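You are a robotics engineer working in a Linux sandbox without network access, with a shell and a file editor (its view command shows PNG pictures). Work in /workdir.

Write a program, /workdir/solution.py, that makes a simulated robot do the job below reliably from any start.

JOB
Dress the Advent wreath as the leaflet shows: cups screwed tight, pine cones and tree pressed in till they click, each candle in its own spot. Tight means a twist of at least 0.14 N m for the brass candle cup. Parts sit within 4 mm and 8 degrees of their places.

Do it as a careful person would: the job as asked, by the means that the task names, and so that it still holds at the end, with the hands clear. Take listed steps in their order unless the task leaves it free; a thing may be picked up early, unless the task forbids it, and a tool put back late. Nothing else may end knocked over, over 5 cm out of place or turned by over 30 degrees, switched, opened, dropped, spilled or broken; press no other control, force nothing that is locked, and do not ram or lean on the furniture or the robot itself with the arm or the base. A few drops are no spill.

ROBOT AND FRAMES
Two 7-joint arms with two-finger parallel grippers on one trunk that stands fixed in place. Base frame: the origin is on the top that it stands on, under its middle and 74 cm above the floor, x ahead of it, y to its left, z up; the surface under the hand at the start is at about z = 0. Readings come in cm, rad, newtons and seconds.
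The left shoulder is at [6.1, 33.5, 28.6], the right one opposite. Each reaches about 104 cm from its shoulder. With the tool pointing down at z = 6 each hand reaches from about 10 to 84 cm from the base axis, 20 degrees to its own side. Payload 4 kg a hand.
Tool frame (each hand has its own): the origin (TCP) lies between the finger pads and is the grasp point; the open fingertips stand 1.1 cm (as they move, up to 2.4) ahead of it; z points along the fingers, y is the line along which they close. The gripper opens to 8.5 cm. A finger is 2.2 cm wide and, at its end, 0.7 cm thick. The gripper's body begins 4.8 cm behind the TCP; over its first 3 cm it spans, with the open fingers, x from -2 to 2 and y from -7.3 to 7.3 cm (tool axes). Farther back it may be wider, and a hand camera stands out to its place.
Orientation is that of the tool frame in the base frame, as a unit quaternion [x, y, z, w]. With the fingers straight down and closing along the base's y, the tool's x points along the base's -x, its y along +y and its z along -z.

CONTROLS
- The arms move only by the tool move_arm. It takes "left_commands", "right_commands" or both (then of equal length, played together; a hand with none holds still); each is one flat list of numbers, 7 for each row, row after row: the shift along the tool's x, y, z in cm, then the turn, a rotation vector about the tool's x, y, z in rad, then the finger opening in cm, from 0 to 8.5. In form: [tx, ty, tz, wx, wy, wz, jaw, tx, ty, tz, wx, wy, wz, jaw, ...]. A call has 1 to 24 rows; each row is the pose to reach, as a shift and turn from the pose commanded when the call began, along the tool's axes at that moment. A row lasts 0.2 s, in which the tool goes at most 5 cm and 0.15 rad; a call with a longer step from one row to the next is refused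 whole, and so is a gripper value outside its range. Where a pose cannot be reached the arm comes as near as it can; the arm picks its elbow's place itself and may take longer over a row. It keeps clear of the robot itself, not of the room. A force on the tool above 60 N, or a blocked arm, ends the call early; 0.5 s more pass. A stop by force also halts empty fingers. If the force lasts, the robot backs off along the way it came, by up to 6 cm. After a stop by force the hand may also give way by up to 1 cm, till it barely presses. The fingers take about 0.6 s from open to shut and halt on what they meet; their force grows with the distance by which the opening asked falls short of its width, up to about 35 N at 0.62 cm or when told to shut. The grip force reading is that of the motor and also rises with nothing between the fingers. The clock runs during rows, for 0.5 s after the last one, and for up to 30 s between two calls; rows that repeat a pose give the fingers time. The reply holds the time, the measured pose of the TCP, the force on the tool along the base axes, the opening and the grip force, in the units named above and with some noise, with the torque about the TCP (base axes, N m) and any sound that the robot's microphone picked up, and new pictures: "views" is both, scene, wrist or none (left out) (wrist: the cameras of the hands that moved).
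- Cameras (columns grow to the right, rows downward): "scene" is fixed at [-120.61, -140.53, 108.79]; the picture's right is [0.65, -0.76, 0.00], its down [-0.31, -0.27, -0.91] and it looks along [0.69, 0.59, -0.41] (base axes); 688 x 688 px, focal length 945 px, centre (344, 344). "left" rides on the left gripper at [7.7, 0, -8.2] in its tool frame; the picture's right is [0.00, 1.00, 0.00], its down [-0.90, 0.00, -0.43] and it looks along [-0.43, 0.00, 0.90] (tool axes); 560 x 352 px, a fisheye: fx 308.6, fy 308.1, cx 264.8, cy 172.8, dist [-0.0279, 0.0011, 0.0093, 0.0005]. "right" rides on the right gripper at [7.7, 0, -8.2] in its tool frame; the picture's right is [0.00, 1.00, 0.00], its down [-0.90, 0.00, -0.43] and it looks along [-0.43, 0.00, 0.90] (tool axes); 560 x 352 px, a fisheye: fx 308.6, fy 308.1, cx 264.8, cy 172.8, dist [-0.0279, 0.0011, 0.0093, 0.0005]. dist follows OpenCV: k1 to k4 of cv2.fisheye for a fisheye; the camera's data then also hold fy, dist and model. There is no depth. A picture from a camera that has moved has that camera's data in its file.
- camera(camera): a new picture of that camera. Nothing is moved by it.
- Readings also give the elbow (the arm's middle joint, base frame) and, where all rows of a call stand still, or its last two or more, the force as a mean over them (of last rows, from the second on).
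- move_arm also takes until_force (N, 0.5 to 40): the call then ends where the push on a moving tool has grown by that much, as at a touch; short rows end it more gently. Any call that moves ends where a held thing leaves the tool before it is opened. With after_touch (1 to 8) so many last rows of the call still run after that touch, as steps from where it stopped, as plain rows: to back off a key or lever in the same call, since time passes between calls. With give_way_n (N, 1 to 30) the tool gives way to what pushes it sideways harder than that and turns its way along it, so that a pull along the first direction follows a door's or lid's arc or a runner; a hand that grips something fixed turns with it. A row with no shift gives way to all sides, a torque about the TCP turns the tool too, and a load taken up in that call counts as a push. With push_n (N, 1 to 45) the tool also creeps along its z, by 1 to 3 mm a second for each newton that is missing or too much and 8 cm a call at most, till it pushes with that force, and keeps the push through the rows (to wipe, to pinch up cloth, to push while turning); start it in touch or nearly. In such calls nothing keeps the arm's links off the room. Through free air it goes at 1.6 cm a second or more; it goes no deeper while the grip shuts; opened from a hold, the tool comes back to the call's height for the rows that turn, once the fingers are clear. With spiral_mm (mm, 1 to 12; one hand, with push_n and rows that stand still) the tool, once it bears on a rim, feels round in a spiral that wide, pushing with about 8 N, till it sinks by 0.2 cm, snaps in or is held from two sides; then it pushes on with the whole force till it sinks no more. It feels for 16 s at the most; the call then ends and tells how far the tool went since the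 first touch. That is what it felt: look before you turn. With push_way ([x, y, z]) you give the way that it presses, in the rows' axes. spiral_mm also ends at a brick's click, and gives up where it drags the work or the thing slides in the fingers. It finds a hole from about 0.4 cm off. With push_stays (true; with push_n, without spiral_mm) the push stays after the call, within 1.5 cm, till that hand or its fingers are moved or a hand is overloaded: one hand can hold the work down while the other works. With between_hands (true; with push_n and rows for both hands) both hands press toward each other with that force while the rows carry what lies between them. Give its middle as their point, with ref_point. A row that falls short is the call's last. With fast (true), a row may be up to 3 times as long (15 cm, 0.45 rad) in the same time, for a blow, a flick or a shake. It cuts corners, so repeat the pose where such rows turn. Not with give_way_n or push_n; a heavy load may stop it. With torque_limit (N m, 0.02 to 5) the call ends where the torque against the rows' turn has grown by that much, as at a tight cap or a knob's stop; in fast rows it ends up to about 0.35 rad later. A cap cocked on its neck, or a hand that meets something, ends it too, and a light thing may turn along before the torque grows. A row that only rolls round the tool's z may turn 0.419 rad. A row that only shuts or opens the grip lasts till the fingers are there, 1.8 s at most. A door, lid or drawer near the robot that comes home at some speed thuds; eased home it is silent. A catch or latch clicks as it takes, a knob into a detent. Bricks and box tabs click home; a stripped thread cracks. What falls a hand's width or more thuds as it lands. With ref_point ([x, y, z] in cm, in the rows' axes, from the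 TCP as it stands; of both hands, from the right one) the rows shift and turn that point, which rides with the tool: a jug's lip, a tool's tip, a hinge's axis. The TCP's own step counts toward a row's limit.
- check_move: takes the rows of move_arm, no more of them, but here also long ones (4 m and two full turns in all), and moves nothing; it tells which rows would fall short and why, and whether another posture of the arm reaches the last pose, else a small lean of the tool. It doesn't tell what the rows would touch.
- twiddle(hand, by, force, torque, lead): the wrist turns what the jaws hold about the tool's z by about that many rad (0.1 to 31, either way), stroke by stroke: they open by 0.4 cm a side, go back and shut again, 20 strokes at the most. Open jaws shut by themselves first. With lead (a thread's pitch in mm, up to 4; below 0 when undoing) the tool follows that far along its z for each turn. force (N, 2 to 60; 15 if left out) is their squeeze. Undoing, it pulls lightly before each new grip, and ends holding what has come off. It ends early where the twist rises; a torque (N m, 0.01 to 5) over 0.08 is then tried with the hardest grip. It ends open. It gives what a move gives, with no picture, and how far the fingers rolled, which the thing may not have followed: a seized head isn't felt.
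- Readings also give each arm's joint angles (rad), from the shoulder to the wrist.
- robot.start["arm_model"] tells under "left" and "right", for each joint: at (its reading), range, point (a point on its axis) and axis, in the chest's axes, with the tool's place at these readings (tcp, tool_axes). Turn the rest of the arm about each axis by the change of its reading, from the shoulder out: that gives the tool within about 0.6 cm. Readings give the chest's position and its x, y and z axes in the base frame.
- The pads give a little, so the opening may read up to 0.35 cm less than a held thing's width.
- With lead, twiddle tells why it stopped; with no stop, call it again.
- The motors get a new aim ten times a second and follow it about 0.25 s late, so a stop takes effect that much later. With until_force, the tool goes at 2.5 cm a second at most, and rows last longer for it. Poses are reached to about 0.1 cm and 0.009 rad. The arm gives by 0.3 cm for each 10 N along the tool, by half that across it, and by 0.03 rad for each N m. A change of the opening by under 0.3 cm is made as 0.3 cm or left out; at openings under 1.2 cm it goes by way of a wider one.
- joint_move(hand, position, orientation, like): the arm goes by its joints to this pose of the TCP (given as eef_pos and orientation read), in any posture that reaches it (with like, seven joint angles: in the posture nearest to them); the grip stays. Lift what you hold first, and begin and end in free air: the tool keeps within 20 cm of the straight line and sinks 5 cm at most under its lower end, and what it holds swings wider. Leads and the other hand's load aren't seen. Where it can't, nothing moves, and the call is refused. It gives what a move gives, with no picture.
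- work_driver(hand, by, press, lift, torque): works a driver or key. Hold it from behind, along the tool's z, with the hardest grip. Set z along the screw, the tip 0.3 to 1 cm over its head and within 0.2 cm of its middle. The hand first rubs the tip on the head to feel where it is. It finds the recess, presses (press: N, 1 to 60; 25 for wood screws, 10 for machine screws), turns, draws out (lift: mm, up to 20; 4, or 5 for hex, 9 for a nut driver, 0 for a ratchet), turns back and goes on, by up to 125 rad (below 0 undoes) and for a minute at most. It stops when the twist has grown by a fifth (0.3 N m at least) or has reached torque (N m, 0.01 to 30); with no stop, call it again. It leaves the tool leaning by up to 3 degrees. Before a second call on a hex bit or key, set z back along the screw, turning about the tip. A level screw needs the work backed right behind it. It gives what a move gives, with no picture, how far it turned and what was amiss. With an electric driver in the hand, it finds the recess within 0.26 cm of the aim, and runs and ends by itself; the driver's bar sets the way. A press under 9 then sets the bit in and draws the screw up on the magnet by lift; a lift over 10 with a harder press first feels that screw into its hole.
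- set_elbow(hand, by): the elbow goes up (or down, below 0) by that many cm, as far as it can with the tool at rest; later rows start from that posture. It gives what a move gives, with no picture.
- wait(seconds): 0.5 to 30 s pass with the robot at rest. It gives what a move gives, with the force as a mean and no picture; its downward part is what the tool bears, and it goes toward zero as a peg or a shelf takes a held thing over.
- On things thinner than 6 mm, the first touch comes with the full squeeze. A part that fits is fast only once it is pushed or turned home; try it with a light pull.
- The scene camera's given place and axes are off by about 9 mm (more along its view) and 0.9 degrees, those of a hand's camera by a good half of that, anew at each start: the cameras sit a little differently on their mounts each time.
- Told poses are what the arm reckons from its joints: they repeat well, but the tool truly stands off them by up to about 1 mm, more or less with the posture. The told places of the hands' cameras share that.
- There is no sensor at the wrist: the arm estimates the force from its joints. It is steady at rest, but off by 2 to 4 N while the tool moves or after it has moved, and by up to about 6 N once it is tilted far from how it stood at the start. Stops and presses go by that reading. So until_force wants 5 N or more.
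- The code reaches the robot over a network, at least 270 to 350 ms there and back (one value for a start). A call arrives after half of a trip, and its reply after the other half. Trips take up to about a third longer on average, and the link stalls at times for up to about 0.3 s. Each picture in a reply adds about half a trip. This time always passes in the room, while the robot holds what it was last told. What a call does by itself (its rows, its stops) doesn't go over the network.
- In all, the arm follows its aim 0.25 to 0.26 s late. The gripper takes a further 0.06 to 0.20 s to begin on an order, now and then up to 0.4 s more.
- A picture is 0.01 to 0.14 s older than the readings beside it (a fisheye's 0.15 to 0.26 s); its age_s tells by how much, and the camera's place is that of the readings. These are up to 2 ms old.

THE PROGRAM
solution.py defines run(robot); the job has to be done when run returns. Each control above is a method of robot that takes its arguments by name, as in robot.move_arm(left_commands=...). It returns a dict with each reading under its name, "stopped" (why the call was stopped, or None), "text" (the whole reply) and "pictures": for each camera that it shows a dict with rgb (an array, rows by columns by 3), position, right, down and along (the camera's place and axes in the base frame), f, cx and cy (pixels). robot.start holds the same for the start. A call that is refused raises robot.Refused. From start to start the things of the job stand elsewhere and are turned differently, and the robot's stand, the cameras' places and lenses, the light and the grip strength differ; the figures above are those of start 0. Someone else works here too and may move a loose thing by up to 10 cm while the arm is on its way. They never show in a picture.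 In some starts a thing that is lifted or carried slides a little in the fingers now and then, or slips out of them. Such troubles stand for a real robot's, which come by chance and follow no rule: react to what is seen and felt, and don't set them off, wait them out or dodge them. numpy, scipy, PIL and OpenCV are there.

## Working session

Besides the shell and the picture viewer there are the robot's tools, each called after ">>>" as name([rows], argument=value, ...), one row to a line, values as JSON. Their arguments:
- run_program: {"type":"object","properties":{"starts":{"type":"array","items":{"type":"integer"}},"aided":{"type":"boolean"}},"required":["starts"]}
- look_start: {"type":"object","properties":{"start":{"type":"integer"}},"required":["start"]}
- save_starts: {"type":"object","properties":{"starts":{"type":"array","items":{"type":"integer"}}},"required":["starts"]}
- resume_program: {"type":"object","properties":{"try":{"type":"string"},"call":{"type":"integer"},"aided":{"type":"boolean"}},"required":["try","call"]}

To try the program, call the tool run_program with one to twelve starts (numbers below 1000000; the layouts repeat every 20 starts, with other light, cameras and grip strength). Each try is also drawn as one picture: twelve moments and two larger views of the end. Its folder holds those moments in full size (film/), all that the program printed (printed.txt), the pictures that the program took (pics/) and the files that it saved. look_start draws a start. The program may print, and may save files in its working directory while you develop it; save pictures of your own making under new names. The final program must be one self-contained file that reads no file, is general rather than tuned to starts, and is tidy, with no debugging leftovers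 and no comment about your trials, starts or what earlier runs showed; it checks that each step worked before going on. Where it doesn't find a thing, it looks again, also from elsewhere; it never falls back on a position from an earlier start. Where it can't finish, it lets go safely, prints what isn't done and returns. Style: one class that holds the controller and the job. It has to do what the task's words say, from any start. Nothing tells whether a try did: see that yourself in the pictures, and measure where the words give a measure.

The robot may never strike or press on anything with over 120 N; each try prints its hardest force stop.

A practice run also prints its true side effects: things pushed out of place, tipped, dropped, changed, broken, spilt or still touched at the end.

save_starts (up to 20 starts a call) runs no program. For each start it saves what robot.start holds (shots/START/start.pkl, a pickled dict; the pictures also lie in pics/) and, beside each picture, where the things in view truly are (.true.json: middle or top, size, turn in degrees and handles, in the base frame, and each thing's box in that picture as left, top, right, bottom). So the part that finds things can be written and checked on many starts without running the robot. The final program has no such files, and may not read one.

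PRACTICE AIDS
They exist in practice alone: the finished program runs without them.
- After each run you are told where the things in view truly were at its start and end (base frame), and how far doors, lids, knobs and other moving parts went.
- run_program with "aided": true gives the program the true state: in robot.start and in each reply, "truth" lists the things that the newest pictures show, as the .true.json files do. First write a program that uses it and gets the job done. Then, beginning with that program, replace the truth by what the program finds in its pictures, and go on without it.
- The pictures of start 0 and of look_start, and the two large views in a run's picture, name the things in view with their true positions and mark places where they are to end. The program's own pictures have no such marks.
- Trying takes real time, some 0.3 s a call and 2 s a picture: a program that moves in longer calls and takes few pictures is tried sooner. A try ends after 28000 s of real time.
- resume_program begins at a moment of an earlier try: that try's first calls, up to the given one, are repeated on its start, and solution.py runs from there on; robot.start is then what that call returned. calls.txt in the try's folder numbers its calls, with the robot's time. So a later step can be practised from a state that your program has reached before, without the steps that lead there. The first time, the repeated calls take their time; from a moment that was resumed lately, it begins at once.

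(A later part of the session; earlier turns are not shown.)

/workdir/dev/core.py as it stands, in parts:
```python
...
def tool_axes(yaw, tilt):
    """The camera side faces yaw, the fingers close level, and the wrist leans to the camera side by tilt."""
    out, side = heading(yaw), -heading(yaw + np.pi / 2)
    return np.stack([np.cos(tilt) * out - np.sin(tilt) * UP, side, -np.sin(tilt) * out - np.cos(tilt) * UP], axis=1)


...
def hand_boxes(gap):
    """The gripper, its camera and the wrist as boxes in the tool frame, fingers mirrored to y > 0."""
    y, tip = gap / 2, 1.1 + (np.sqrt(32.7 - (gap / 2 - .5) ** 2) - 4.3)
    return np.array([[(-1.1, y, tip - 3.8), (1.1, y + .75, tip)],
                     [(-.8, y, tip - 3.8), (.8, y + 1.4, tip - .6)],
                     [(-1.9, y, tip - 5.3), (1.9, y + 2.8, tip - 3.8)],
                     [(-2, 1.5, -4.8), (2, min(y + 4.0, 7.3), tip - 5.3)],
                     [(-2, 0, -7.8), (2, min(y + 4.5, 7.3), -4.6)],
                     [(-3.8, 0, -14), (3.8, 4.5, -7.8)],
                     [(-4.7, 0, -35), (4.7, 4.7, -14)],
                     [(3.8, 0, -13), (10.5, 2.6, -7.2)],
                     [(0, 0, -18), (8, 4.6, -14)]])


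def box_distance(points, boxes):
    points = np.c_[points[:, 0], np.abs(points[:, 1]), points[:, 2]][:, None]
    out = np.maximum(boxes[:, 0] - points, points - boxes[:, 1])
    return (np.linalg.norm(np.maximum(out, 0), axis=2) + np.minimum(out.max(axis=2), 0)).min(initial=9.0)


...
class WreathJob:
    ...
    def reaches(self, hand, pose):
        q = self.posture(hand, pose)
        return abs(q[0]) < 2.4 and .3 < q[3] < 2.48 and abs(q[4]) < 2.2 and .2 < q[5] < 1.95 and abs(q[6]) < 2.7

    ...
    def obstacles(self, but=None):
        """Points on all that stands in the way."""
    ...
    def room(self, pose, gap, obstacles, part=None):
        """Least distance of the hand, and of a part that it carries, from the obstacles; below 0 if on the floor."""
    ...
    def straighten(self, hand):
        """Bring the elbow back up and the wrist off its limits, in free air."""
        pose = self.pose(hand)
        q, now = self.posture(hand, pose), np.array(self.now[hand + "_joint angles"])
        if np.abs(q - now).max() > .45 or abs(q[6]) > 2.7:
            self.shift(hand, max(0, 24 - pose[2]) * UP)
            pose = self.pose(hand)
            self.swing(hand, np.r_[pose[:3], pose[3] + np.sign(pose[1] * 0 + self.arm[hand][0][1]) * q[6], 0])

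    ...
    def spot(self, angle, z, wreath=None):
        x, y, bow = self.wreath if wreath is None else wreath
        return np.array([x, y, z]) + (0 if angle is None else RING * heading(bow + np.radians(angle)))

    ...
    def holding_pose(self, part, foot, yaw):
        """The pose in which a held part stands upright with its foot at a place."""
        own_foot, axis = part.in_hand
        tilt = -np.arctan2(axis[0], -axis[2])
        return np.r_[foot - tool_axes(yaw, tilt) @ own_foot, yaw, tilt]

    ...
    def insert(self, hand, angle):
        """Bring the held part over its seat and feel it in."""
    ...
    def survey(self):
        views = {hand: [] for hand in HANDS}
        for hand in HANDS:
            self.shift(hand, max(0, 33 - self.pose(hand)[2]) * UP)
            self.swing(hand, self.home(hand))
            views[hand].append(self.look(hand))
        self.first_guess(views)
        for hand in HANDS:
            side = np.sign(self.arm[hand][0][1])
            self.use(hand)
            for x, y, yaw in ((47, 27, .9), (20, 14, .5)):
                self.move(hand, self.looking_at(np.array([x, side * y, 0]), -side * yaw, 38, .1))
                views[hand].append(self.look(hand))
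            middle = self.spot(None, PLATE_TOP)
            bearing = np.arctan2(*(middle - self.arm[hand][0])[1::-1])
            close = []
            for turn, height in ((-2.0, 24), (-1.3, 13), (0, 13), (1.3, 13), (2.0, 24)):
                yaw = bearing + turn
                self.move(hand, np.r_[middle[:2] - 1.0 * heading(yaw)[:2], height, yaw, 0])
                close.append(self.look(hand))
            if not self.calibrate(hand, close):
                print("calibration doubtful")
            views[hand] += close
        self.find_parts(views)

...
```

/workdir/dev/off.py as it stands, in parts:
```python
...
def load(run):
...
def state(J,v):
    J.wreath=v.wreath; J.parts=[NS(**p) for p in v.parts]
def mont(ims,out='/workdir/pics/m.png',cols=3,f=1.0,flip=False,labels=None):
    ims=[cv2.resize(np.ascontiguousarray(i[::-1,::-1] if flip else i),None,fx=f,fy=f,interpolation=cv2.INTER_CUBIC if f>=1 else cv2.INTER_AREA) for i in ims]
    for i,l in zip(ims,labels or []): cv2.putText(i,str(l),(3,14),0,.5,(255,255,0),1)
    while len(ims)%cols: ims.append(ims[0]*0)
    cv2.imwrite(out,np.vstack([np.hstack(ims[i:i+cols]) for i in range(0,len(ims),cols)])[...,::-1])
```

```bash
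cd /workdir && cat > /tmp/a.py <<'E'
import sys; sys.path.insert(0,'/workdir/dev')
from off import *
J,V=load('008')
mont([v.rgb for v in V[:16]],cols=4,f=.75,labels=[f'{v.index} {v.tag}' for v in V[:16]])
mont([V[i].rgb for i in (16,17,18,19,20,21,22,44,45,46,48,49,51,52,53,55)],out='/workdir/pics/m2.png',cols=4,f=.75,labels=(16,17,18,19,20,21,22,44,45,46,48,49,51,52,53,55))
E
python3 /tmp/a.py
```

```text
(no output)
```

View /workdir/pics/m.png

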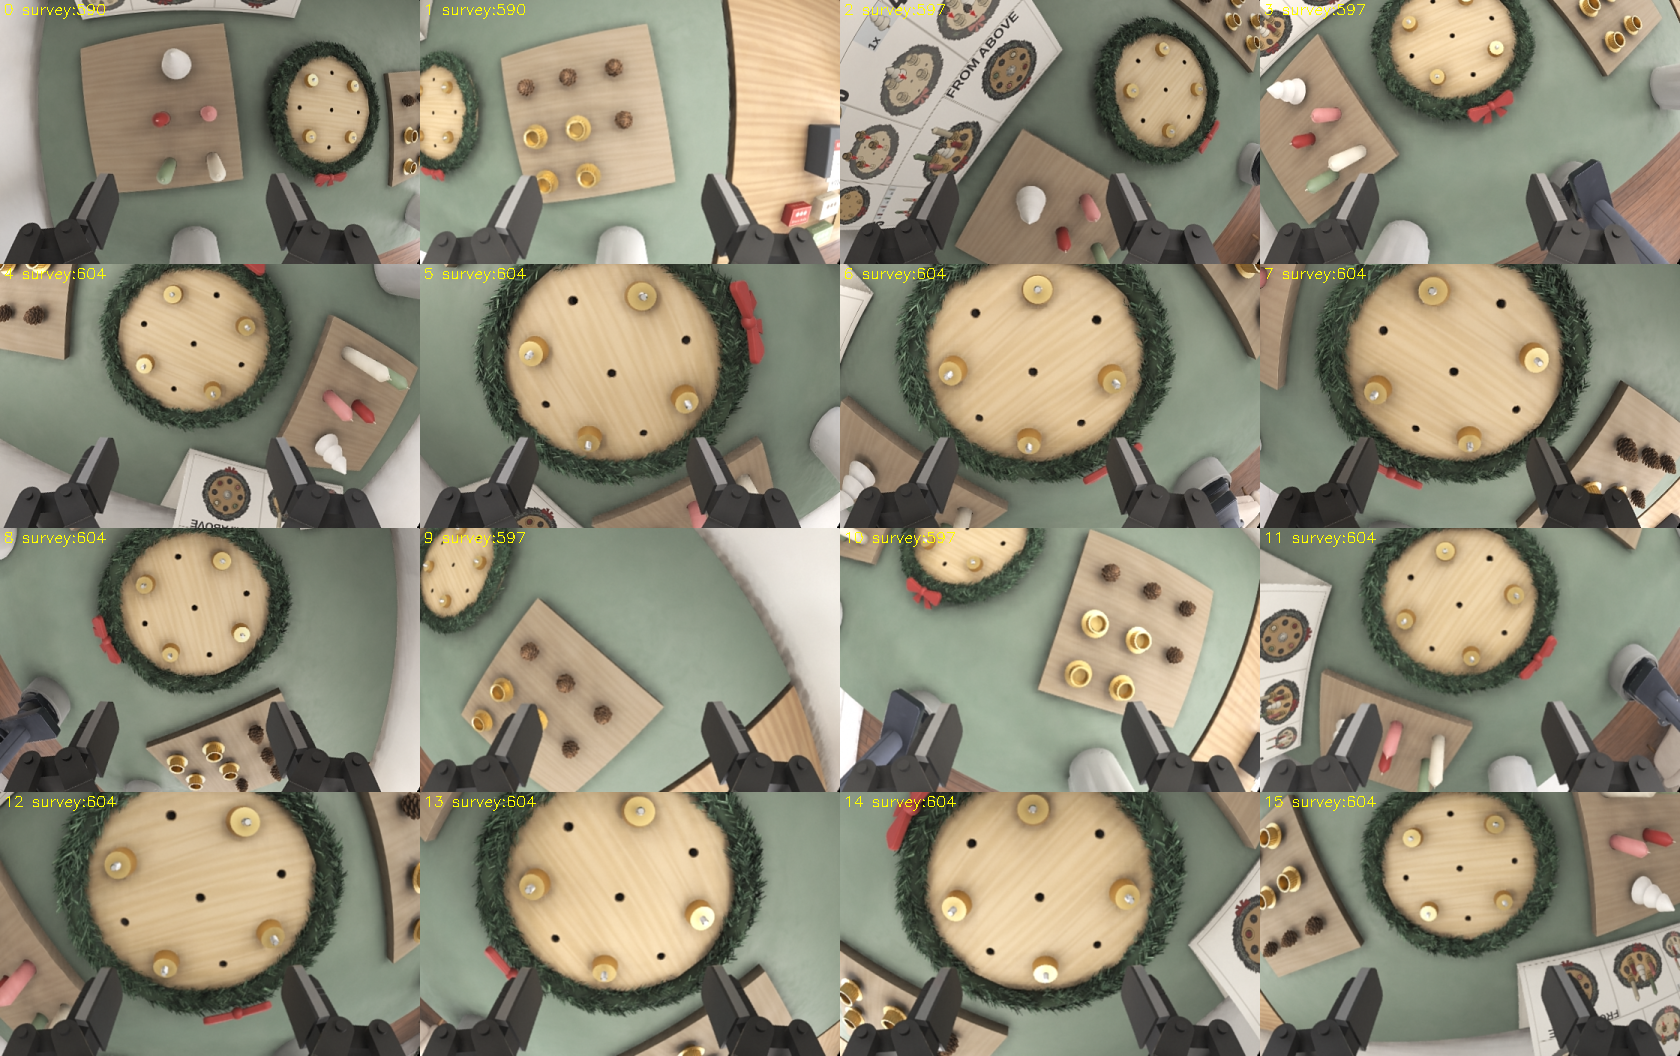

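View /workdir/pics/m2.png

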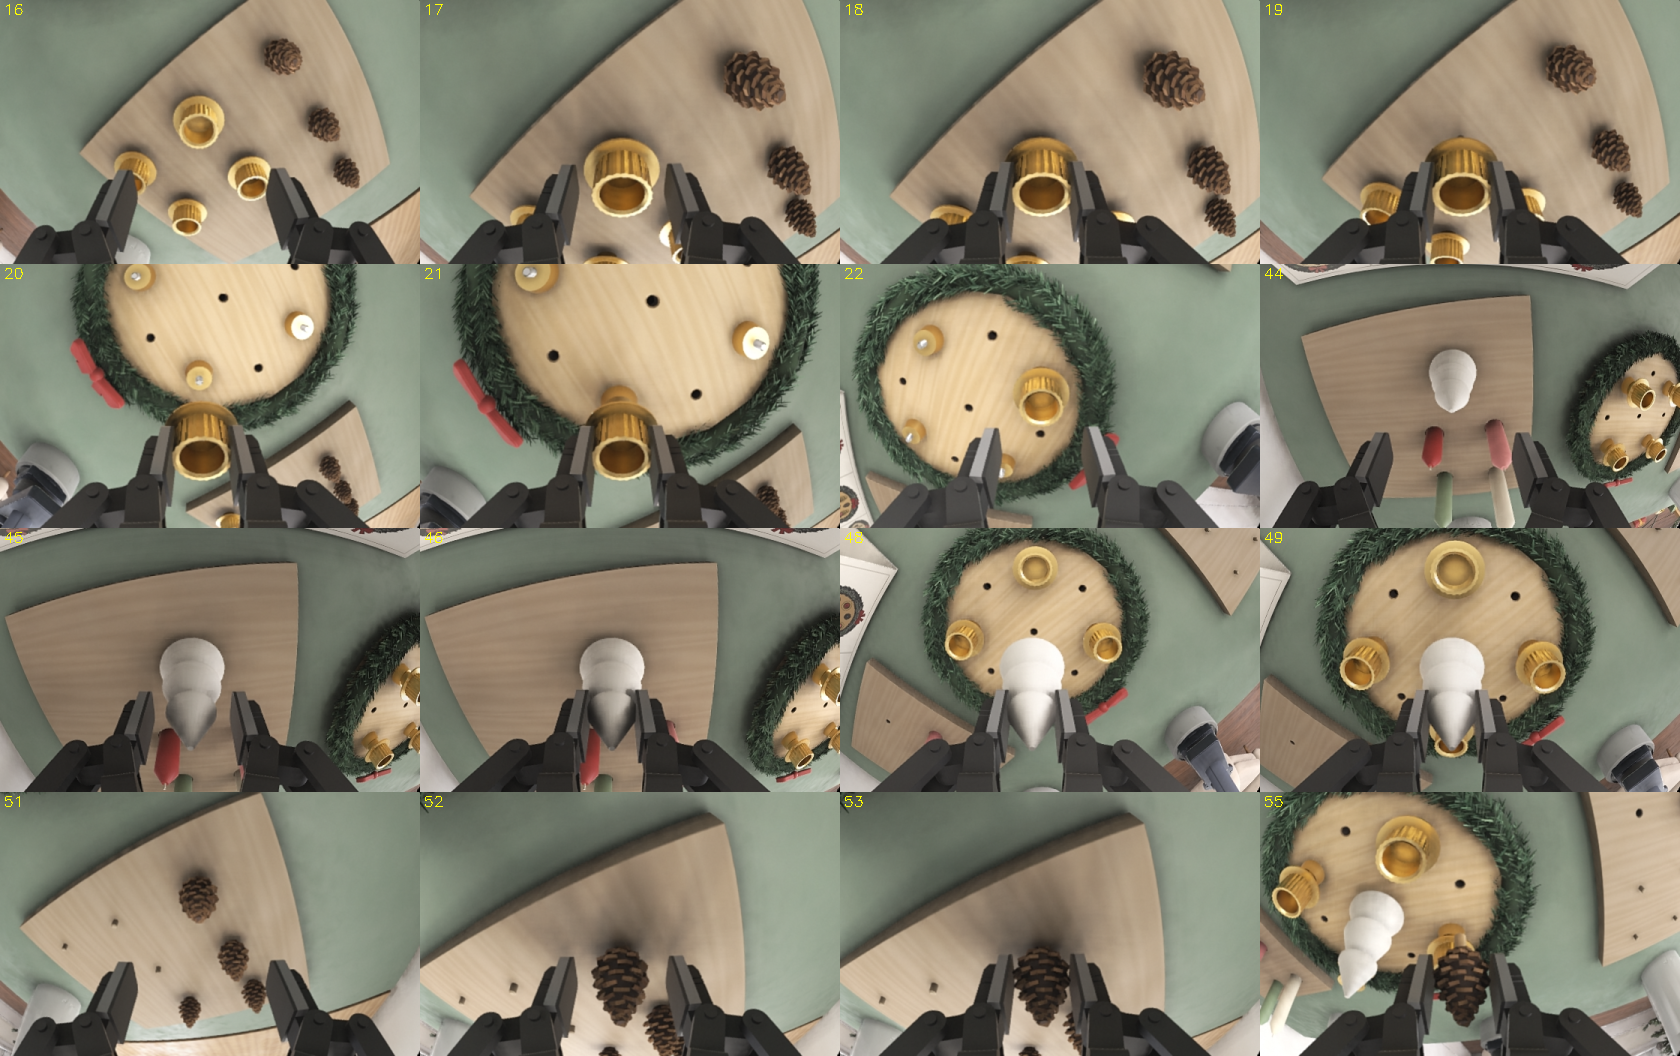

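```bash
cd /workdir && cat > /tmp/a.py <<'E'
import sys; sys.path.insert(0,'/workdir/dev')
from off import *
J,V=load('008')
v=V[64]; state(J,v)
for p in J.parts: print(p.kind,p.foot,p.seat)
print(J.wreath)
part=NS(kind='cone',in_hand=(np.array([0,0,4.5]),np.array([0,0,-1.])))
ob=J.obstacles()
for ang in (0,270):
  for yaw in range(0,360,15):
    pose=J.holding_pose(part,J.spot(ang,1.0),np.radians(yaw))
    axes=S.tool_axes(*pose[3:]); local=(ob-pose[:3])@axes
    B=S.hand_boxes(3.7)
    print(ang,yaw,np.array([S.box_distance(local,B[i:i+1]) for i in range(len(B))]), J.room(pose,3.7,ob), J.reaches('right',pose), J.reaches('left',pose))
E
python3 /tmp/a.py
```

```text
cream [24.9 29.8  0.2] None
green [23.9  37.3   0.25] None
pink [32.8 30.9  0.2] None
red [31.8  38.3   0.25] None
cup [38.7   1.66  3.6 ] ('cup', 135)
cup [38.96 11.94  3.6 ] ('cup', 225)
cup [28.51  1.99  3.6 ] ('cup', 45)
cup [28.78 12.13  3.6 ] ('cup', 315)
cone [33.59 -0.19  1.  ] ('cone', 90)
cone [40.94  6.79  1.  ] ('cone', 180)
cone [ 39.6 -32.1   0.4] None
cone [ 31.2 -33.6   0.4] None
tree [33.77  6.99  1.  ] ('tree', None)
[33.74  6.91 -3.16]
0 0 [ 0.51  0.04 -0.06  1.44  3.1   3.57  7.88  0.7   7.5 ] -0.056752648804876404 True True
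0 15 [ 0.68  0.03 -0.06  1.44  3.1   3.34  7.81  0.7   7.5 ] -0.056752648804876404 True True
0 30 [ 0.65  0.06 -0.06  1.44  2.94  2.69  7.64  1.19  7.5 ] -0.056752648804876404 True True
0 45 [ 0.52  0.22 -0.06  1.44  1.82  1.87  7.52  2.5   7.51] -0.056752648804876404 True True
0 60 [ 0.11  0.08 -0.01  0.24  0.48  2.14  7.65  3.55  7.67] -0.005194820990164661 True True
0 75 [ 0.05 -0.38  0.49 -0.21 -0.17  2.73  7.82  4.55  7.84] -0.38159989923023874 True True
0 90 [ 0.23 -0.42  0.68 -0.02  0.01  2.93  7.88  5.61  7.91] -0.4202407084607316 True True
0 105 [ 0.14 -0.39  0.45 -0.23 -0.19  2.71  7.81  5.7   8.06] -0.3883376861100592 True False
0 120 [ 0.03 -0.02 -0.06  0.3   0.54  2.1   7.64  5.72  8.46] -0.056752648804876404 True False
0 135 [ 0.46  0.24 -0.06  1.44  1.88  1.89  7.52  5.94  9.  ] -0.056752648804876404 True False
0 150 [ 0.84  0.19 -0.06  1.44  2.98  2.72  7.65  6.37  9.  ] -0.056752648804876404 True False
0 165 [ 0.65  0.16 -0.06  1.44  3.1   3.36  7.82  6.95  9.  ] -0.056752648804876404 True True
0 180 [ 0.51  0.04 -0.06  1.44  3.1   3.57  7.88  7.3   9.  ] -0.056752648804876404 True True
0 195 [ 0.68  0.03 -0.06  1.44  3.1   3.34  7.81  6.81  9.  ] -0.056752648804876404 True True
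0 210 [ 0.65  0.06 -0.06  1.44  2.94  2.69  7.64  6.26  9.  ] -0.056752648804876404 True True
0 225 [ 0.52  0.22 -0.06  1.44  1.82  1.87  7.52  5.86  9.  ] -0.056752648804876404 False True
0 240 [ 0.11  0.08 -0.01  0.24  0.48  2.14  7.65  5.71  8.44] -0.005194820990166216 False True
0 255 [ 0.05 -0.38  0.49 -0.21 -0.17  2.73  7.82  5.7   8.05] -0.38159989923023874 False True
0 270 [ 0.23 -0.42  0.68 -0.02  0.01  2.93  7.88  5.56  7.91] -0.4202407084607316 True True
0 285 [ 0.14 -0.39  0.45 -0.23 -0.19  2.71  7.81  4.49  7.84] -0.3883376861100608 True True
0 300 [ 0.03 -0.02 -0.06  0.3   0.54  2.1   7.64  3.49  7.66] -0.056752648804876404 True True
0 315 [ 0.46  0.24 -0.06  1.44  1.88  1.89  7.52  2.46  7.51] -0.056752648804876404 True True
0 330 [ 0.84  0.19 -0.06  1.44  2.98  2.72  7.65  1.13  7.5 ] -0.056752648804876404 True True
0 345 [ 0.65  0.16 -0.06  1.44  3.1   3.36  7.82  0.7   7.5 ] -0.056752648804876404 True True
270 0 [ 0.66  0.31  0.58 -0.13 -0.11  2.84  7.85  5.57  7.88] -0.12651139750069262 True True
270 15 [ 0.62  0.26  0.37 -0.34 -0.3   2.61  7.78  5.7   8.03] -0.3443586368708358 True True
270 30 [ 0.55  0.37 -0.03  0.29  0.54  2.01  7.62  5.72  8.44] -0.03441651402174006 True True
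270 45 [ 0.62  0.21 -0.06  1.44  1.84  1.83  7.51  5.93  9.  ] -0.056752648804876404 True True
270 60 [ 0.81  0.16 -0.06  1.44  2.91  2.67  7.63  6.35  9.  ] -0.056752648804876404 True True
270 75 [ 0.73  0.16 -0.06  1.44  3.1   3.28  7.79  6.73  9.  ] -0.056752648804876404 True True
270 90 [ 0.57  0.24 -0.06  1.44  3.1   3.48  7.85  6.89  9.  ] -0.056752648804876404 True True
270 105 [ 0.73  0.1  -0.06  1.44  3.1   3.23  7.78  6.35  9.  ] -0.056752648804876404 True True
270 120 [ 0.7   0.05 -0.06  1.44  2.83  2.59  7.62  6.27  9.  ] -0.056752648804876404 True True
270 135 [ 0.55  0.14 -0.06  1.44  1.72  1.79  7.51  5.88  8.97] -0.056752648804876404 True False
270 150 [0.64 0.36 0.02 0.13 0.4  2.08 7.63 5.7  8.39] 0.016752955311851503 True False
270 165 [ 0.56  0.32  0.39 -0.3  -0.3   2.65  7.79  5.7   8.01] -0.29871044787874723 True False
270 180 [ 0.66  0.31  0.58 -0.13 -0.11  2.84  7.85  5.47  7.88] -0.12651139750069262 True True
270 195 [ 0.62  0.26  0.37 -0.34 -0.3   2.61  7.78  4.39  7.81] -0.3443586368708349 True True
270 210 [ 0.55  0.37 -0.03  0.29  0.54  2.01  7.62  3.39  7.64] -0.034416514021739175 True True
270 225 [ 0.62  0.21 -0.06  1.44  1.84  1.83  7.51  2.36  7.51] -0.056752648804876404 False True
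270 240 [ 0.81  0.16 -0.06  1.44  2.91  2.67  7.63  1.06  7.5 ] -0.056752648804876404 False True
270 255 [ 0.73  0.16 -0.06  1.44  3.1   3.28  7.79  0.7   7.5 ] -0.056752648804876404 False True
270 270 [ 0.57  0.24 -0.06  1.44  3.1   3.48  7.85  0.7   7.5 ] -0.056752648804876404 True True
270 285 [ 0.73  0.1  -0.06  1.44  3.1   3.23  7.78  0.7   7.5 ] -0.056752648804876404 True True
270 300 [ 0.7   0.05 -0.06  1.44  2.83  2.59  7.62  1.18  7.5 ] -0.056752648804876404 True True
270 315 [ 0.55  0.14 -0.06  1.44  1.72  1.79  7.51  2.46  7.51] -0.056752648804876404 True True
270 330 [0.64 0.36 0.02 0.13 0.4  2.08 7.63 3.48 7.65] 0.01675295531184906 True True
270 345 [ 0.56  0.32  0.39 -0.3  -0.3   2.65  7.79  4.49  7.82] -0.29871044787874723 True True
```

```bash
cd /workdir && python3 - <<'E'
s=open('dev/core.py').read()
s=s.replace("""                     [(-1.9, y, tip - 5.3), (1.9, y + 2.8, tip - 3.8)],
                     [(-2, 1.5, -4.8), (2, min(y + 4.0, 7.3), tip - 5.3)],""","""                     [(-1.95, y, tip - 5.3), (1.95, y + 1.4, tip - 3.8)],
                     [(-1.4, y, tip - 5.7), (1.4, y + 3.15, tip - 4.4)],
                     [(-2, 1.5, -4.8), (2, min(y + 4.0, 7.3), tip - 5.5)],""")
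s=s.replace("np.sign(pose[1] * 0 + self.arm[hand][0][1])","np.sign(self.arm[hand][0][1])")
open('dev/core.py','w').write(s)
E
python3 /tmp/a.py | tail -48 | head -12; ./mk hooks aid
```

```text
0 0 [0.51 0.04 0.29 0.54 1.64 3.1  3.57 7.88 0.7  7.5 ] 0.04181978246920286 True True
0 15 [0.68 0.03 0.45 0.54 1.64 3.1  3.34 7.81 0.7  7.5 ] 0.02690258298743453 True True
0 30 [0.65 0.06 0.62 0.54 1.64 2.94 2.69 7.64 1.19 7.5 ] 0.05771384546111902 True True
0 45 [0.52 0.22 0.26 0.54 1.64 1.82 1.87 7.52 2.5  7.51] 0.22131151322169673 True True
0 60 [0.11 0.08 0.26 0.73 0.24 0.48 2.14 7.65 3.55 7.67] 0.07955273890285364 True True
0 75 [ 0.05 -0.38  0.92  0.47 -0.21 -0.17  2.73  7.82  4.55  7.84] -0.38159989923023874 True True
0 90 [ 0.23 -0.42  1.54  0.59 -0.02  0.01  2.93  7.88  5.61  7.91] -0.4202407084607316 True True
0 105 [ 0.14 -0.39  0.91  0.45 -0.23 -0.19  2.71  7.81  5.7   8.06] -0.3883376861100592 True False
0 120 [ 0.03 -0.02  0.34  0.67  0.3   0.54  2.1   7.64  5.72  8.46] -0.015344246917342819 True False
0 135 [0.46 0.24 0.48 0.54 1.64 1.88 1.89 7.52 5.94 9.  ] 0.23584067895246824 True False
0 150 [0.84 0.19 0.79 0.54 1.64 2.98 2.72 7.65 6.37 9.  ] 0.1885607690206168 True False
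0 165 [0.65 0.16 0.3  0.54 1.64 3.1  3.36 7.82 6.95 9.  ] 0.15586855293498925 True True
```

>>> run_program(starts=[4,12,11,18], aided=true)

```text
start 4: the program ran to its end; ended at 902 s after 342 calls; force stops 0; side effects: none; picture: runs/009_start4/film.png
truly, at the start (base frame, cm): fir wreath middle [34.8, 7.5, 2.6], turned -91.0 degrees; cream advent candle middle [23.5, 30.9, 6.2], turned -87.0 degrees; green advent candle middle [23.0, 38.4, 5.5], turned -87.0 degrees; pink advent candle middle [31.4, 31.4, 4.7], turned -87.0 degrees; red advent candle middle [31.0, 38.9, 4.0], turned -87.0 degrees; brass candle cup middle [20.6, -19.7, 3.5], turned -77.0 degrees; brass candle cup middle [22.3, -27.0, 3.5], turned -77.0 degrees; brass candle cup middle [28.4, -17.9, 3.5], turned -77.0 degrees; brass candle cup middle [30.0, -25.2, 3.5], turned -77.0 degrees; pine cone middle [36.6, -16.0, 3.2], turned -77.0 degrees; pine cone middle [38.3, -23.3, 3.2], turned -77.0 degrees; pine cone middle [40.0, -30.6, 3.2], turned -77.0 degrees; pine cone middle [31.7, -32.5, 3.2], turned -77.0 degrees; white wooden tree middle [50.6, 43.2, 3.8], turned -171.0 degrees; second wreath parts board middle [31.7, -25.9, 1.3], turned -77.0 degrees; wreath leaflet middle [61.1, 32.0, 13.3], turned -89.0 degrees
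truly, at the end (base frame, cm): fir wreath middle [34.8, 7.5, 2.6], turned -91.0 degrees; cream advent candle middle [40.3, 2.3, 11.0], turned -131.0 degrees; green advent candle middle [40.4, 12.5, 10.3], turned -176.0 degrees; pink advent candle middle [30.2, 12.6, 9.5], turned -131.0 degrees; red advent candle middle [30.2, 2.5, 8.8], turned -176.0 degrees; brass candle cup middle [40.3, 2.3, 5.3], turned -44.0 degrees; brass candle cup middle [40.4, 12.5, 5.3], turned -30.0 degrees; brass candle cup middle [30.1, 2.5, 5.3], turned -75.0 degrees; brass candle cup middle [30.3, 12.7, 5.3], turned -31.0 degrees; pine cone middle [35.2, 0.3, 3.8], turned -138.0 degrees; pine cone middle [42.5, 7.4, 3.8], turned -104.0 degrees; pine cone middle [28.1, 7.6, 3.8], turned -32.0 degrees; pine cone middle [35.4, 14.7, 3.8], turned -47.0 degrees; white wooden tree middle [50.6, 43.2, 3.8], turned -171.0 degrees; first wreath parts board middle [32.4, 40.0, 0.9], turned -87.0 degrees; second wreath parts board middle [31.7, -25.8, 1.3], turned -77.0 degrees
    view 86 pick:497 true-in-hand err [ 0.03 -0.03 -0.03] tilt 1 vs 0 gap 2.21 
[284 807] travel left [30.28 12.55 20.35  5.5  -0.  ] height 20.35 score 1.8
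[286 811]    view 87 insert:527 true-in-hand err [-0.04 -0.08 -0.03] tilt 0 vs 0 gap 2.21 
[286 811] wreath 1 [35.23  7.45 -3.15] true [35.3   7.49 -3.16]
[288 813]    view 88 insert:532 true-in-hand err [ 0.01 -0.05 -0.06] tilt 0 vs 0 gap 2.21 
[289 818] touch [30.21 12.63  5.01] [30.18 12.58  7.  ] [0.3, 0.4, 1.8] 
[290 820] press 8 {} [30.21 12.63  5.01] [-1.7, 0.6, 8.1]  None
[293 823] plan green [23.   38.4   0.25] [0. 0. 1.] (np.float64(2.1048771667647856), 'left', array([23.13, 38.62,  9.12,  1.05,  0.26]))
[293 823] travel left [23.13 38.62 16.12  1.05  0.26] height 17.36 score 1.8
[302 838] gripped 2.15 (array([ 1.99, -0.  ,  8.64]), array([-0.26,  0.  , -0.97]))
[303 838]    view 92 pick:494 true-in-hand err [-0.   -0.03  0.  ] tilt 0 vs 0 gap 2.15 
[305 840]    view 93 pick:497 true-in-hand err [ 0.03 -0.01  0.07] tilt 0 vs 0 gap 2.15 
[305 840] travel left [40.64 12.34 21.86  5.76  0.26] height 21.86 score 1.8
[307 845]    view 94 insert:527 true-in-hand err [-0.02 -0.09 -0.04] tilt 0 vs 0 gap 2.15 
[307 845] wreath 1 [35.18  7.5  -3.15] true [35.3   7.49 -3.16]
[312 850]    view 95 insert:532 true-in-hand err [-0.01 -0.1   0.07] tilt 0 vs 0 gap 2.15 
[313 855] touch [40.31 12.48  5.05] [40.31 12.55  7.  ] [0.0, 0.3, 0.6] 
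[314 858] press 8 {} [40.31 12.48  5.05] [-0.5, -1.2, 7.5]  None
[317 861] plan cream [23.5 30.9  0.2] [0. 0. 1.] (np.float64(2.1339778420951885), 'left', array([23.76, 30.9 , 10.57,  0.  ,  0.26]))
[317 861] travel left [23.76 30.9  17.57  0.    0.26] height 18.91 score 1.8
[326 874] gripped 2.21 (array([ 2.48,  0.  , 10.13]), array([-0.26,  0.  , -0.97]))
[327 874]    view 99 pick:494 true-in-hand err [-0.   -0.01  0.  ] tilt 1 vs 0 gap 2.21 
[329 876]    view 100 pick:497 true-in-hand err [ 0.05 -0.04  0.02] tilt 1 vs 0 gap 2.21 
[329 876] travel left [40.41  2.19 23.43  5.5   0.26] height 27.43 score 1.8
[331 880]    view 101 insert:527 true-in-hand err [-0.01 -0.02 -0.01] tilt 0 vs 0 gap 2.21 
[331 880] wreath 0 [35.3   7.49 -3.15] true [35.3   7.49 -3.16]
[334 884]    view 102 insert:532 true-in-hand err [ 0.05  0.01 -0.07] tilt 0 vs 0 gap 2.21 
[335 889] touch [40.32  2.33  5.  ] [40.35  2.36  7.  ] [-2.0, -1.3, 0.5] 
[336 891] press 8 {} [40.33  2.33  5.  ] [-2.9, -0.2, 7.0]  None
[339 894] travel left [29.   33.01 30.    0.   -0.35] height 30.0 score 1.8
END 342

start 12: the program ran to its end; ended at 941 s after 347 calls; force stops 0; side effects: none; picture: runs/009_start12/film.png
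truly, at the start (base frame, cm): fir wreath middle [35.0, 11.5, 2.6], turned -90.0 degrees; cream advent candle middle [25.3, 34.1, 6.2], turned -90.0 degrees; green advent candle middle [25.3, 41.6, 5.5], turned -90.0 degrees; pink advent candle middle [33.3, 34.0, 4.7], turned -90.0 degrees; red advent candle middle [33.3, 41.5, 4.0], turned -90.0 degrees; brass candle cup middle [15.5, -4.1, 1.7], turned -7.0 degrees; brass candle cup middle [26.4, -23.3, 3.5], turned -83.0 degrees; brass candle cup middle [33.4, -14.9, 3.5], turned -83.0 degrees; brass candle cup middle [34.3, -22.4, 3.5], turned -83.0 degrees; pine cone middle [41.9, -13.9, 3.2], turned -83.0 degrees; pine cone middle [42.8, -21.4, 3.2], turned -83.0 degrees; pine cone middle [43.7, -28.8, 3.2], turned -83.0 degrees; pine cone middle [35.2, -29.8, 3.2], turned -83.0 degrees; white wooden tree middle [41.8, 38.0, 5.9], turned -90.0 degrees; second wreath parts board middle [35.9, -23.2, 1.3], turned -83.0 degrees; wreath leaflet middle [61.5, 37.5, 13.3], turned -90.0 degrees
truly, at the end (base frame, cm): fir wreath middle [35.0, 11.5, 2.6], turned -90.0 degrees; cream advent candle middle [40.5, 6.4, 11.0], turned -135.0 degrees; green advent candle middle [40.6, 16.6, 10.3], turned -180.0 degrees; pink advent candle middle [30.4, 16.6, 9.5], turned -131.0 degrees; red advent candle middle [30.3, 6.4, 8.8], turned 180.0 degrees; brass candle cup middle [30.3, 6.4, 5.3], turned -20.0 degrees; brass candle cup middle [40.6, 16.6, 5.3], turned -52.0 degrees; brass candle cup middle [40.5, 6.4, 5.3], turned -111.0 degrees; brass candle cup middle [30.4, 16.6, 5.3], turned -65.0 degrees; pine cone middle [35.4, 4.3, 3.8], turned -132.0 degrees; pine cone middle [42.7, 11.5, 3.8], turned -102.0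 degrees; pine cone middle [28.3, 11.5, 3.8], turned -33.0 degrees; pine cone middle [35.5, 18.7, 3.8], turned -49.0 degrees; white wooden tree middle [35.5, 11.5, 6.5], turned -150.0 degrees; first wreath parts board middle [34.9, 42.5, 0.9], turned -90.0 degrees; second wreath parts board middle [35.6, -23.3, 1.3], turned -83.0 degrees
 839]    view 89 pick:497 true-in-hand err [-0.02 -0.01  0.02] tilt 1 vs 0 gap 2.21 
[284 839] travel left [30.49 16.63 20.44  5.76  0.  ] height 20.44 score 1.8
[286 842]    view 90 insert:527 true-in-hand err [ 0.07 -0.08 -0.08] tilt 0 vs 0 gap 2.16 
[286 842] wreath 0 [35.5  11.5  -3.15] true [35.5  11.5  -3.14]
[291 848]    view 91 insert:532 true-in-hand err [0.09 0.01 0.08] tilt 0 vs 0 gap 2.16 
[292 853] touch [30.36 16.64  5.09] [30.46 16.65  7.  ] [-1.8, 0.6, 2.0] 
[293 855] press 8 {} [30.36 16.63  5.09] [-3.6, -0.1, 7.5]  None
[296 859] plan green [25.3  41.6   0.25] [0. 0. 1.] (np.float64(2.3775864677516156), 'left', array([25.37, 41.71,  9.14,  1.05,  0.13]))
[296 859] travel left [25.37 41.71 16.14  1.05  0.13] height 17.53 score 1.8
[305 874] gripped 2.16 (array([ 1.05, -0.  ,  8.85]), array([-0.12,  0.  , -0.99]))
[306 874]    view 95 pick:494 true-in-hand err [-0.05 -0.07  0.01] tilt 0 vs 0 gap 2.16 
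[308 876]    view 96 pick:497 true-in-hand err [-0.11 -0.05  0.06] tilt 0 vs 0 gap 2.16 
[308 876] travel left [40.7  16.51 21.91  5.76  0.12] height 21.91 score 1.8
[310 881]    view 97 insert:527 true-in-hand err [-0.1  -0.06  0.01] tilt 0 vs 1 gap 2.16 
[310 881] wreath 0 [35.5  11.5  -3.15] true [35.5  11.5  -3.14]
[315 886]    view 98 insert:532 true-in-hand err [-0.03  0.01  0.01] tilt 0 vs 0 gap 2.16 
[316 891] touch [40.63 16.56  5.05] [40.65 16.54  7.  ] [0.1, 1.0, 0.6] 
[317 894] press 8 {} [40.64 16.56  5.05] [-1.2, 1.7, 7.6]  None
[320 897] plan cream [25.3 34.1  0.2] [0. 0. 1.] (np.float64(2.4554469972579103), 'left', array([25.43, 34.1 , 10.59,  0.  ,  0.13]))
[320 897] travel left [25.43 34.1  17.59  0.    0.13] height 18.96 score 1.8
[329 911] gripped 2.21 (array([ 1.19, -0.  , 10.38]), array([-0.13,  0.  , -0.99]))
[330 911]    view 102 pick:494 true-in-hand err [ 0.   -0.05  0.  ] tilt 0 vs 0 gap 2.21 
[332 913]    view 103 pick:497 true-in-hand err [-0.04  0.01 -0.  ] tilt 0 vs 0 gap 2.21 
[332 913] travel left [40.64  6.25 23.45  5.5   0.13] height 25.45 score 1.8
[334 917]    view 104 insert:527 true-in-hand err [-0.1  -0.   -0.06] tilt 0 vs 0 gap 2.21 
[334 917] wreath 0 [35.5  11.5  -3.15] true [35.5  11.5  -3.14]
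[339 922]    view 105 insert:532 true-in-hand err [ 0.04  0.04 -0.02] tilt 0 vs 0 gap 2.21 
[340 927] touch [40.58  6.38  4.99] [40.54  6.35  7.  ] [0.7, 1.8, 2.7] 
[341 930] press 8 {} [40.57  6.37  4.99] [0.2, 2.3, 6.7]  None
[344 933] travel left [29.   33.02 30.    0.   -0.35] height 30.0 score 1.8
END 347

start 11: the program ran to its end; ended at 950 s after 358 calls; force stops 0; side effects: none; picture: runs/009_start11/film.png
truly, at the start (base frame, cm): fir wreath middle [34.8, 6.4, 2.6], turned -92.0 degrees; cream advent candle middle [23.1, 27.8, 6.2], turned -86.0 degrees; green advent candle middle [22.6, 35.3, 5.5], turned -86.0 degrees; pink advent candle middle [31.1, 28.3, 4.7], turned -86.0 degrees; red advent candle middle [48.7, 26.6, 3.8], turned 4.0 degrees; brass candle cup middle [22.9, -17.7, 3.5], turned -91.0 degrees; brass candle cup middle [22.8, -25.2, 3.5], turned -91.0 degrees; brass candle cup middle [30.9, -17.9, 3.5], turned -91.0 degrees; brass candle cup middle [30.8, -25.4, 3.5], turned -91.0 degrees; pine cone middle [39.4, -18.0, 3.2], turned -91.0 degrees; pine cone middle [39.3, -25.5, 3.2], turned -91.0 degrees; pine cone middle [39.2, -33.0, 3.2], turned -91.0 degrees; pine cone middle [30.7, -32.9, 3.2], turned -91.0 degrees; white wooden tree middle [39.3, 32.9, 5.9], turned -86.0 degrees; second wreath parts board middle [32.3, -26.4, 1.3], turned -91.0 degrees; wreath leaflet middle [61.3, 30.8, 13.3], turned -89.0 degrees
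truly, at the end (base frame, cm): fir wreath middle [34.8, 6.2, 2.6], turned -92.0 degrees; cream advent candle middle [40.2, 0.9, 11.0], turned -118.0 degrees; green advent candle middle [40.6, 11.1, 10.3], turned -161.0 degrees; pink advent candle middle [30.4, 11.4, 9.5], turned -116.0 degrees; red advent candle middle [30.1, 1.3, 8.8], turned 4.0 degrees; brass candle cup middle [40.2, 0.9, 5.3], turned -58.0 degrees; brass candle cup middle [40.6, 11.1, 5.3], turned -75.0 degrees; brass candle cup middle [30.1, 1.2, 5.3], turned -75.0 degrees; brass candle cup middle [30.4, 11.4, 5.3], turned -74.0 degrees; pine cone middle [35.1, -1.0, 3.8], turned -106.0 degrees; pine cone middle [42.5, 5.9, 3.8], turned -106.0 degrees; pine cone middle [35.6, 13.4, 3.8], turned 44.0 degrees; pine cone middle [28.1, 6.4, 3.8], turned -46.0 degrees; white wooden tree middle [35.3, 6.2, 6.5], turned -129.0 degrees; first wreath parts board middle [32.0, 36.9, 0.9], turned -86.0 degrees; second wreath parts board middle [32.3, -26.4, 1.3], turned -91.0 degrees
s 8 {} [30.45 11.36  4.98] [-0.2, 1.6, 6.1]  None
[314 880] plan green [22.6  35.3   0.25] [0. 0. 1.] (np.float64(2.01563430053555), 'left', array([22.78, 35.48,  9.12,  0.79,  0.26]))
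[314 880] travel left [22.78 35.48 16.12  0.79  0.26] height 17.36 score 1.8
[323 894] gripped 2.21 (array([ 1.99, -0.  ,  8.69]), array([-0.26,  0.  , -0.97]))
[324 894]    view 95 pick:494 true-in-hand err [-0.07  0.03  0.02] tilt 0 vs 0 gap 2.21 
[326 896]    view 96 pick:497 true-in-hand err [-0.04 -0.01  0.07] tilt 1 vs 0 gap 2.21 
[326 896] travel left [40.86 10.91 21.91  5.76  0.26] height 21.91 score 1.8
[328 901]    view 97 insert:527 true-in-hand err [-0.01 -0.04  0.08] tilt 0 vs 0 gap 2.21 
[328 901] wreath 0 [35.3   6.18 -3.18] true [35.3   6.18 -3.18]
[332 905]    view 98 insert:532 true-in-hand err [ 0.01 -0.04  0.09] tilt 0 vs 0 gap 2.21 
[333 910] touch [40.62 11.04  5.07] [40.58 11.07  7.  ] [1.7, 3.3, -0.7] 
[334 912] press 8 {} [40.63 11.05  5.07] [1.8, 3.7, 6.8]  None
[337 916] plan cream [23.1 27.8  0.2] [0. 0. 1.] (np.float64(2.140763092854544), 'left', array([23.35, 27.73, 10.57,  6.02,  0.26]))
[337 916] travel left [23.35 27.73 17.57  6.02  0.26] height 18.98 score 1.8
[345 928] gripped 2.21 (array([ 2.48,  0.  , 10.08]), array([-0.26, -0.  , -0.97]))
[346 928]    view 102 pick:494 true-in-hand err [-0.    0.03  0.  ] tilt 0 vs 0 gap 2.21 
[348 930]    view 103 pick:497 true-in-hand err [ 0.01  0.   -0.01] tilt 0 vs 0 gap 2.21 
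[348 930] travel left [40.36  0.73 23.38  5.5   0.26] height 27.38 score 1.8
[350 934]    view 104 insert:527 true-in-hand err [ 0.07 -0.08  0.62] tilt 1 vs 0 gap 2.21 BIG
[350 934] wreath 0 [35.3   6.18 -3.18] true [35.3   6.18 -3.18]
[352 936]    view 105 insert:532 true-in-hand err [0.19 0.01 0.63] tilt 0 vs 0 gap 2.21 BIG
[353 940] touch [40.18  0.92  5.65] [40.19  0.9   7.  ] [0.9, 2.3, -2.4] 
[354 942] press 8 {} [40.22  0.9   5.64] [-0.1, 3.4, 7.7]  None
[357 946] travel left [29.   33.01 30.    0.   -0.35] height 30.0 score 1.8
Traceback (most recent call last):
  File "solution.py", line 674, in run
    super().run()
    ~~~~~~~~~~~^^
  File "solution.py", line 622, in run
    self.use(hand)
    ~~~~~~~~^^^^^^
  File "solution.py", line 461, in use
    self.travel(other, self.home(other))
    ~~~~~~~~~~~^^^^^^^^^^^^^^^^^^^^^^^^^
  File "solution.py", line 270, in travel
    raise Trouble(f"the {hand} hand did not get to its place ({stopped})")
<run_path>.Trouble: the left hand did not get to its place (None)

END 358

start 18: the program ran to its end; ended at 977 s after 358 calls; force stops 0; side effects: none; picture: runs/009_start18/film.png
truly, at the start (base frame, cm): fir wreath middle [31.6, 7.0, 2.6], turned -93.0 degrees; cream advent candle middle [24.0, 28.5, 6.2], turned -90.0 degrees; green advent candle middle [24.0, 36.0, 5.5], turned -90.0 degrees; pink advent candle middle [32.0, 28.5, 4.7], turned -90.0 degrees; red advent candle middle [32.0, 36.0, 4.0], turned -90.0 degrees; brass candle cup middle [22.5, -23.9, 3.5], turned -68.0 degrees; brass candle cup middle [25.2, -30.8, 3.5], turned -68.0 degrees; brass candle cup middle [29.9, -20.9, 3.5], turned -68.0 degrees; brass candle cup middle [32.7, -27.9, 3.5], turned -68.0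 degrees; pine cone middle [37.8, -17.8, 3.2], turned -68.0 degrees; pine cone middle [40.6, -24.7, 3.2], turned -68.0 degrees; pine cone middle [43.3, -31.7, 3.2], turned -68.0 degrees; pine cone middle [35.4, -34.8, 3.2], turned -68.0 degrees; white wooden tree middle [40.5, 32.5, 5.9], turned -90.0 degrees; second wreath parts board middle [34.4, -28.2, 1.3], turned -68.0 degrees; wreath leaflet middle [60.4, 29.8, 13.3], turned -90.0 degrees
truly, at the end (base frame, cm): fir wreath middle [31.6, 6.4, 2.6], turned -91.0 degrees; cream advent candle middle [37.1, 1.2, 11.0], turned -120.0 degrees; green advent candle middle [37.3, 11.4, 10.3], turned -180.0 degrees; pink advent candle middle [27.1, 11.6, 9.5], turned -120.0 degrees; red advent candle middle [26.9, 1.5, 8.8], turned 154.0 degrees; brass candle cup middle [37.1, 1.2, 5.3], turned -80.0 degrees; brass candle cup middle [37.3, 11.4, 5.3], turned -8.0 degrees; brass candle cup middle [26.9, 1.5, 5.3], turned -35.0 degrees; brass candle cup middle [27.1, 11.6, 5.3], turned 12.0 degrees; pine cone middle [31.9, -0.8, 3.8], turned -118.0 degrees; pine cone middle [39.3, 6.3, 3.8], turned 26.0 degrees; pine cone middle [24.9, 6.6, 3.8], turned 61.0 degrees; pine cone middle [47.3, -8.9, 1.5], turned -35.0 degrees; white wooden tree middle [32.1, 6.4, 6.5], turned -135.0 degrees; first wreath parts board middle [33.5, 37.0, 0.9], turned -90.0 degrees; second wreath parts board middle [34.4, -28.3, 1.3], turned -68.0 degrees
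[306 889]    view 91 pick:497 true-in-hand err [-0.   -0.05 -0.01] tilt 1 vs 0 gap 2.17 
[306 889] travel left [27.07 11.57 20.4   5.5   0.  ] height 20.4 score 1.8
[308 892]    view 92 insert:527 true-in-hand err [-0.08 -0.05 -0.05] tilt 0 vs 0 gap 2.17 
[308 892] wreath 1 [32.14  6.56 -3.16] true [32.1   6.39 -3.16]
[312 897]    view 93 insert:532 true-in-hand err [-0.07 -0.05  0.04] tilt 0 vs 0 gap 2.17 
[313 902] touch [27.09 11.63  5.01] [27.13 11.73  7.  ] [1.1, -1.1, 2.3] 
[314 904] press 8 {} [27.09 11.62  5.01] [1.2, -1.9, 7.1]  None
[317 908] plan green [24.   36.    0.25] [0. 0. 1.] (np.float64(2.08440574739734), 'left', array([24.13, 36.22,  9.12,  1.05,  0.26]))
[317 908] travel left [24.13 36.22 16.12  1.05  0.26] height 17.41 score 1.8
[324 921] gripped 2.17 (array([2.02, 0.  , 8.64]), array([-0.25, -0.  , -0.97]))
[325 921]    view 97 pick:494 true-in-hand err [ 0.    0.05 -0.  ] tilt 0 vs 0 gap 2.17 
[327 923]    view 98 pick:497 true-in-hand err [0.03 0.02 0.01] tilt 0 vs 0 gap 2.17 
[327 923] travel left [37.52 11.45 21.87  5.76  0.26] height 21.87 score 1.8
[329 928]    view 99 insert:527 true-in-hand err [-0.01  0.02  0.05] tilt 1 vs 1 gap 2.17 
[329 928] wreath 0 [32.1   6.39 -3.16] true [32.1   6.39 -3.16]
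[332 931]    view 100 insert:532 true-in-hand err [-0.02  0.04  0.09] tilt 0 vs 1 gap 2.17 
[333 937] touch [37.3  11.5   5.05] [37.27 11.4   7.  ] [0.0, -1.8, 2.1] 
[334 939] press 8 {} [37.31 11.48  5.05] [-0.7, -1.3, 6.5]  None
[337 942] plan cream [24.  28.5  0.2] [0. 0. 1.] (np.float64(2.4703767472199414), 'left', array([24.13, 28.47, 10.59,  6.02,  0.13]))
[337 942] travel left [24.13 28.47 17.59  6.02  0.13] height 18.92 score 1.8
[344 953] gripped 2.17 (array([ 1.17,  0.  , 10.35]), array([-0.13, -0.  , -0.99]))
[345 953]    view 104 pick:494 true-in-hand err [0.   0.01 0.  ] tilt 0 vs 0 gap 2.17 
[347 955]    view 105 pick:497 true-in-hand err [ 0.01  0.02 -0.01] tilt 0 vs 0 gap 2.17 
[347 955] travel left [37.21  1.13 23.42  5.5   0.13] height 25.42 score 1.8
[349 959]    view 106 insert:527 true-in-hand err [-0.07 -0.02  0.05] tilt 0 vs 0 gap 2.17 
[349 959] wreath 1 [32.13  6.49 -3.16] true [32.1   6.39 -3.16]
[352 962]    view 107 insert:532 true-in-hand err [ 0.02 -0.02 -0.03] tilt 0 vs 0 gap 2.17 
[353 968] touch [37.08  1.24  5.01] [37.14  1.32  7.  ] [1.2, -1.6, 2.1] 
[354 970] press 8 {} [37.1   1.24  5.  ] [-1.1, -1.6, 7.7]  None
[357 973] travel left [29.   33.   30.    0.   -0.35] height 30.0 score 1.8
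END 358
```

```bash
cd /workdir; for s in 4 12 11 18; do echo "== $s"; grep -nE "BIG|MOVED|LOST|trouble|calibrate|STOP|None$" runs/009_start$s/printed.txt | grep -v "twiddle\|press" | cut -c1-200; done
```

```text
== 4
1:[20 42] calibrate left 25 [-0.19  0.05 -1.05 -0.   -0.   -0.   35.23  7.5  -3.16] rms 0.14
3:[37 75] calibrate right 25 [ 0.26  0.02 -0.82  0.    0.    0.   35.25  7.57 -3.15] rms 0.24
28:   STOP 83 move_arm stopped in row 2 (left hand): it sank and bears again, or is held from two sides; the commanded pose is now the measured one
62:[146 594] plan tree [46.39 43.2   0.26] [0.77 0.   0.64] None
63:trouble: the tree cannot be grasped where it is
64:[150 598] plan tree [46.39 43.2   0.26] [0.77 0.   0.64] None
65:trouble: the tree cannot be grasped where it is
89:   STOP 198 move_arm stopped in row 2 (right hand): it sank and bears again, or is held from two sides; the commanded pose is now the measured one
115:   STOP 244 move_arm stopped in row 2 (right hand): it sank and bears again, or is held from two sides; the commanded pose is now the measured one
== 12
1:[20 44] calibrate left 25 [ 0.04 -0.2  -0.37 -0.01 -0.    0.   35.46 11.51 -3.15] rms 0.15
3:[37 77] calibrate right 25 [ 0.02  0.26 -0.51  0.    0.01  0.   35.59 11.43 -3.15] rms 0.17
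108:   STOP 222 move_arm stopped in row 2 (right hand): it sank and bears again, or is held from two sides; the commanded pose is now the measured one
== 11
1:[20 42] calibrate left 25 [ 0.54 -0.22 -0.28 -0.   -0.   -0.   35.3   6.35 -3.16] rms 0.24
3:[37 75] calibrate right 25 [ 0.13 -0.09  0.48  0.01  0.01  0.   35.32  6.38 -3.18] rms 0.29
55:   STOP 138 move_arm stopped in row 2 (right hand): it sank and bears again, or is held from two sides; the commanded pose is now the measured one
67:[162 629]    view 47 pick:497 true-in-hand err [-0.05  0.07  0.33] tilt 1 vs 0 gap 2.75 BIG
69:[164 633]    view 48 insert:527 true-in-hand err [-0.03 -0.04  0.45] tilt 1 vs 0 gap 2.75 BIG
71:[169 638]    view 49 insert:532 true-in-hand err [-0.04  0.06  0.34] tilt 1 vs 0 gap 2.75 BIG
86:   STOP 196 move_arm stopped in row 2 (right hand): it sank and bears again, or is held from two sides; the commanded pose is now the measured one
112:   STOP 240 move_arm stopped in row 2 (right hand): it sank and bears again, or is held from two sides; the commanded pose is now the measured one
168:[350 934]    view 104 insert:527 true-in-hand err [ 0.07 -0.08  0.62] tilt 1 vs 0 gap 2.21 BIG
170:[352 936]    view 105 insert:532 true-in-hand err [0.19 0.01 0.63] tilt 0 vs 0 gap 2.21 BIG
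== 18
1:[20 44] calibrate left 25 [-0.74 -0.13 -0.24  0.01 -0.    0.   32.07  7.03 -3.18] rms 0.21
3:[37 77] calibrate right 25 [ 0.46 -0.75 -0.06 -0.01  0.   -0.   32.1   7.06 -3.18] rms 0.26
28:   STOP 85 move_arm stopped in row 2 (right hand): it sank and bears again, or is held from two sides; the commanded pose is now the measured one
58:   STOP 141 move_arm stopped in row 2 (right hand): it sank and bears again, or is held from two sides; the commanded pose is now the measured one
89:   STOP 199 move_arm stopped in row 2 (right hand): it sank and bears again, or is held from two sides; the commanded pose is now the measured one
103:   STOP 224 move_arm stopped in row 2 (right hand): it sank and bears again, or is held from two sides; the commanded pose is now the measured one
117:   STOP 245 move_arm stopped in row 2 (right hand): it sank and bears again, or is held from two sides; the commanded pose is now the measured one
127:   STOP 260 move_arm stopped in row 11 (right hand): the held thing left the tool; the commanded pose is now the measured one
129:[260 824] LOST cone
130:trouble: the cone slipped out of the fingers
131:trouble: none left
```

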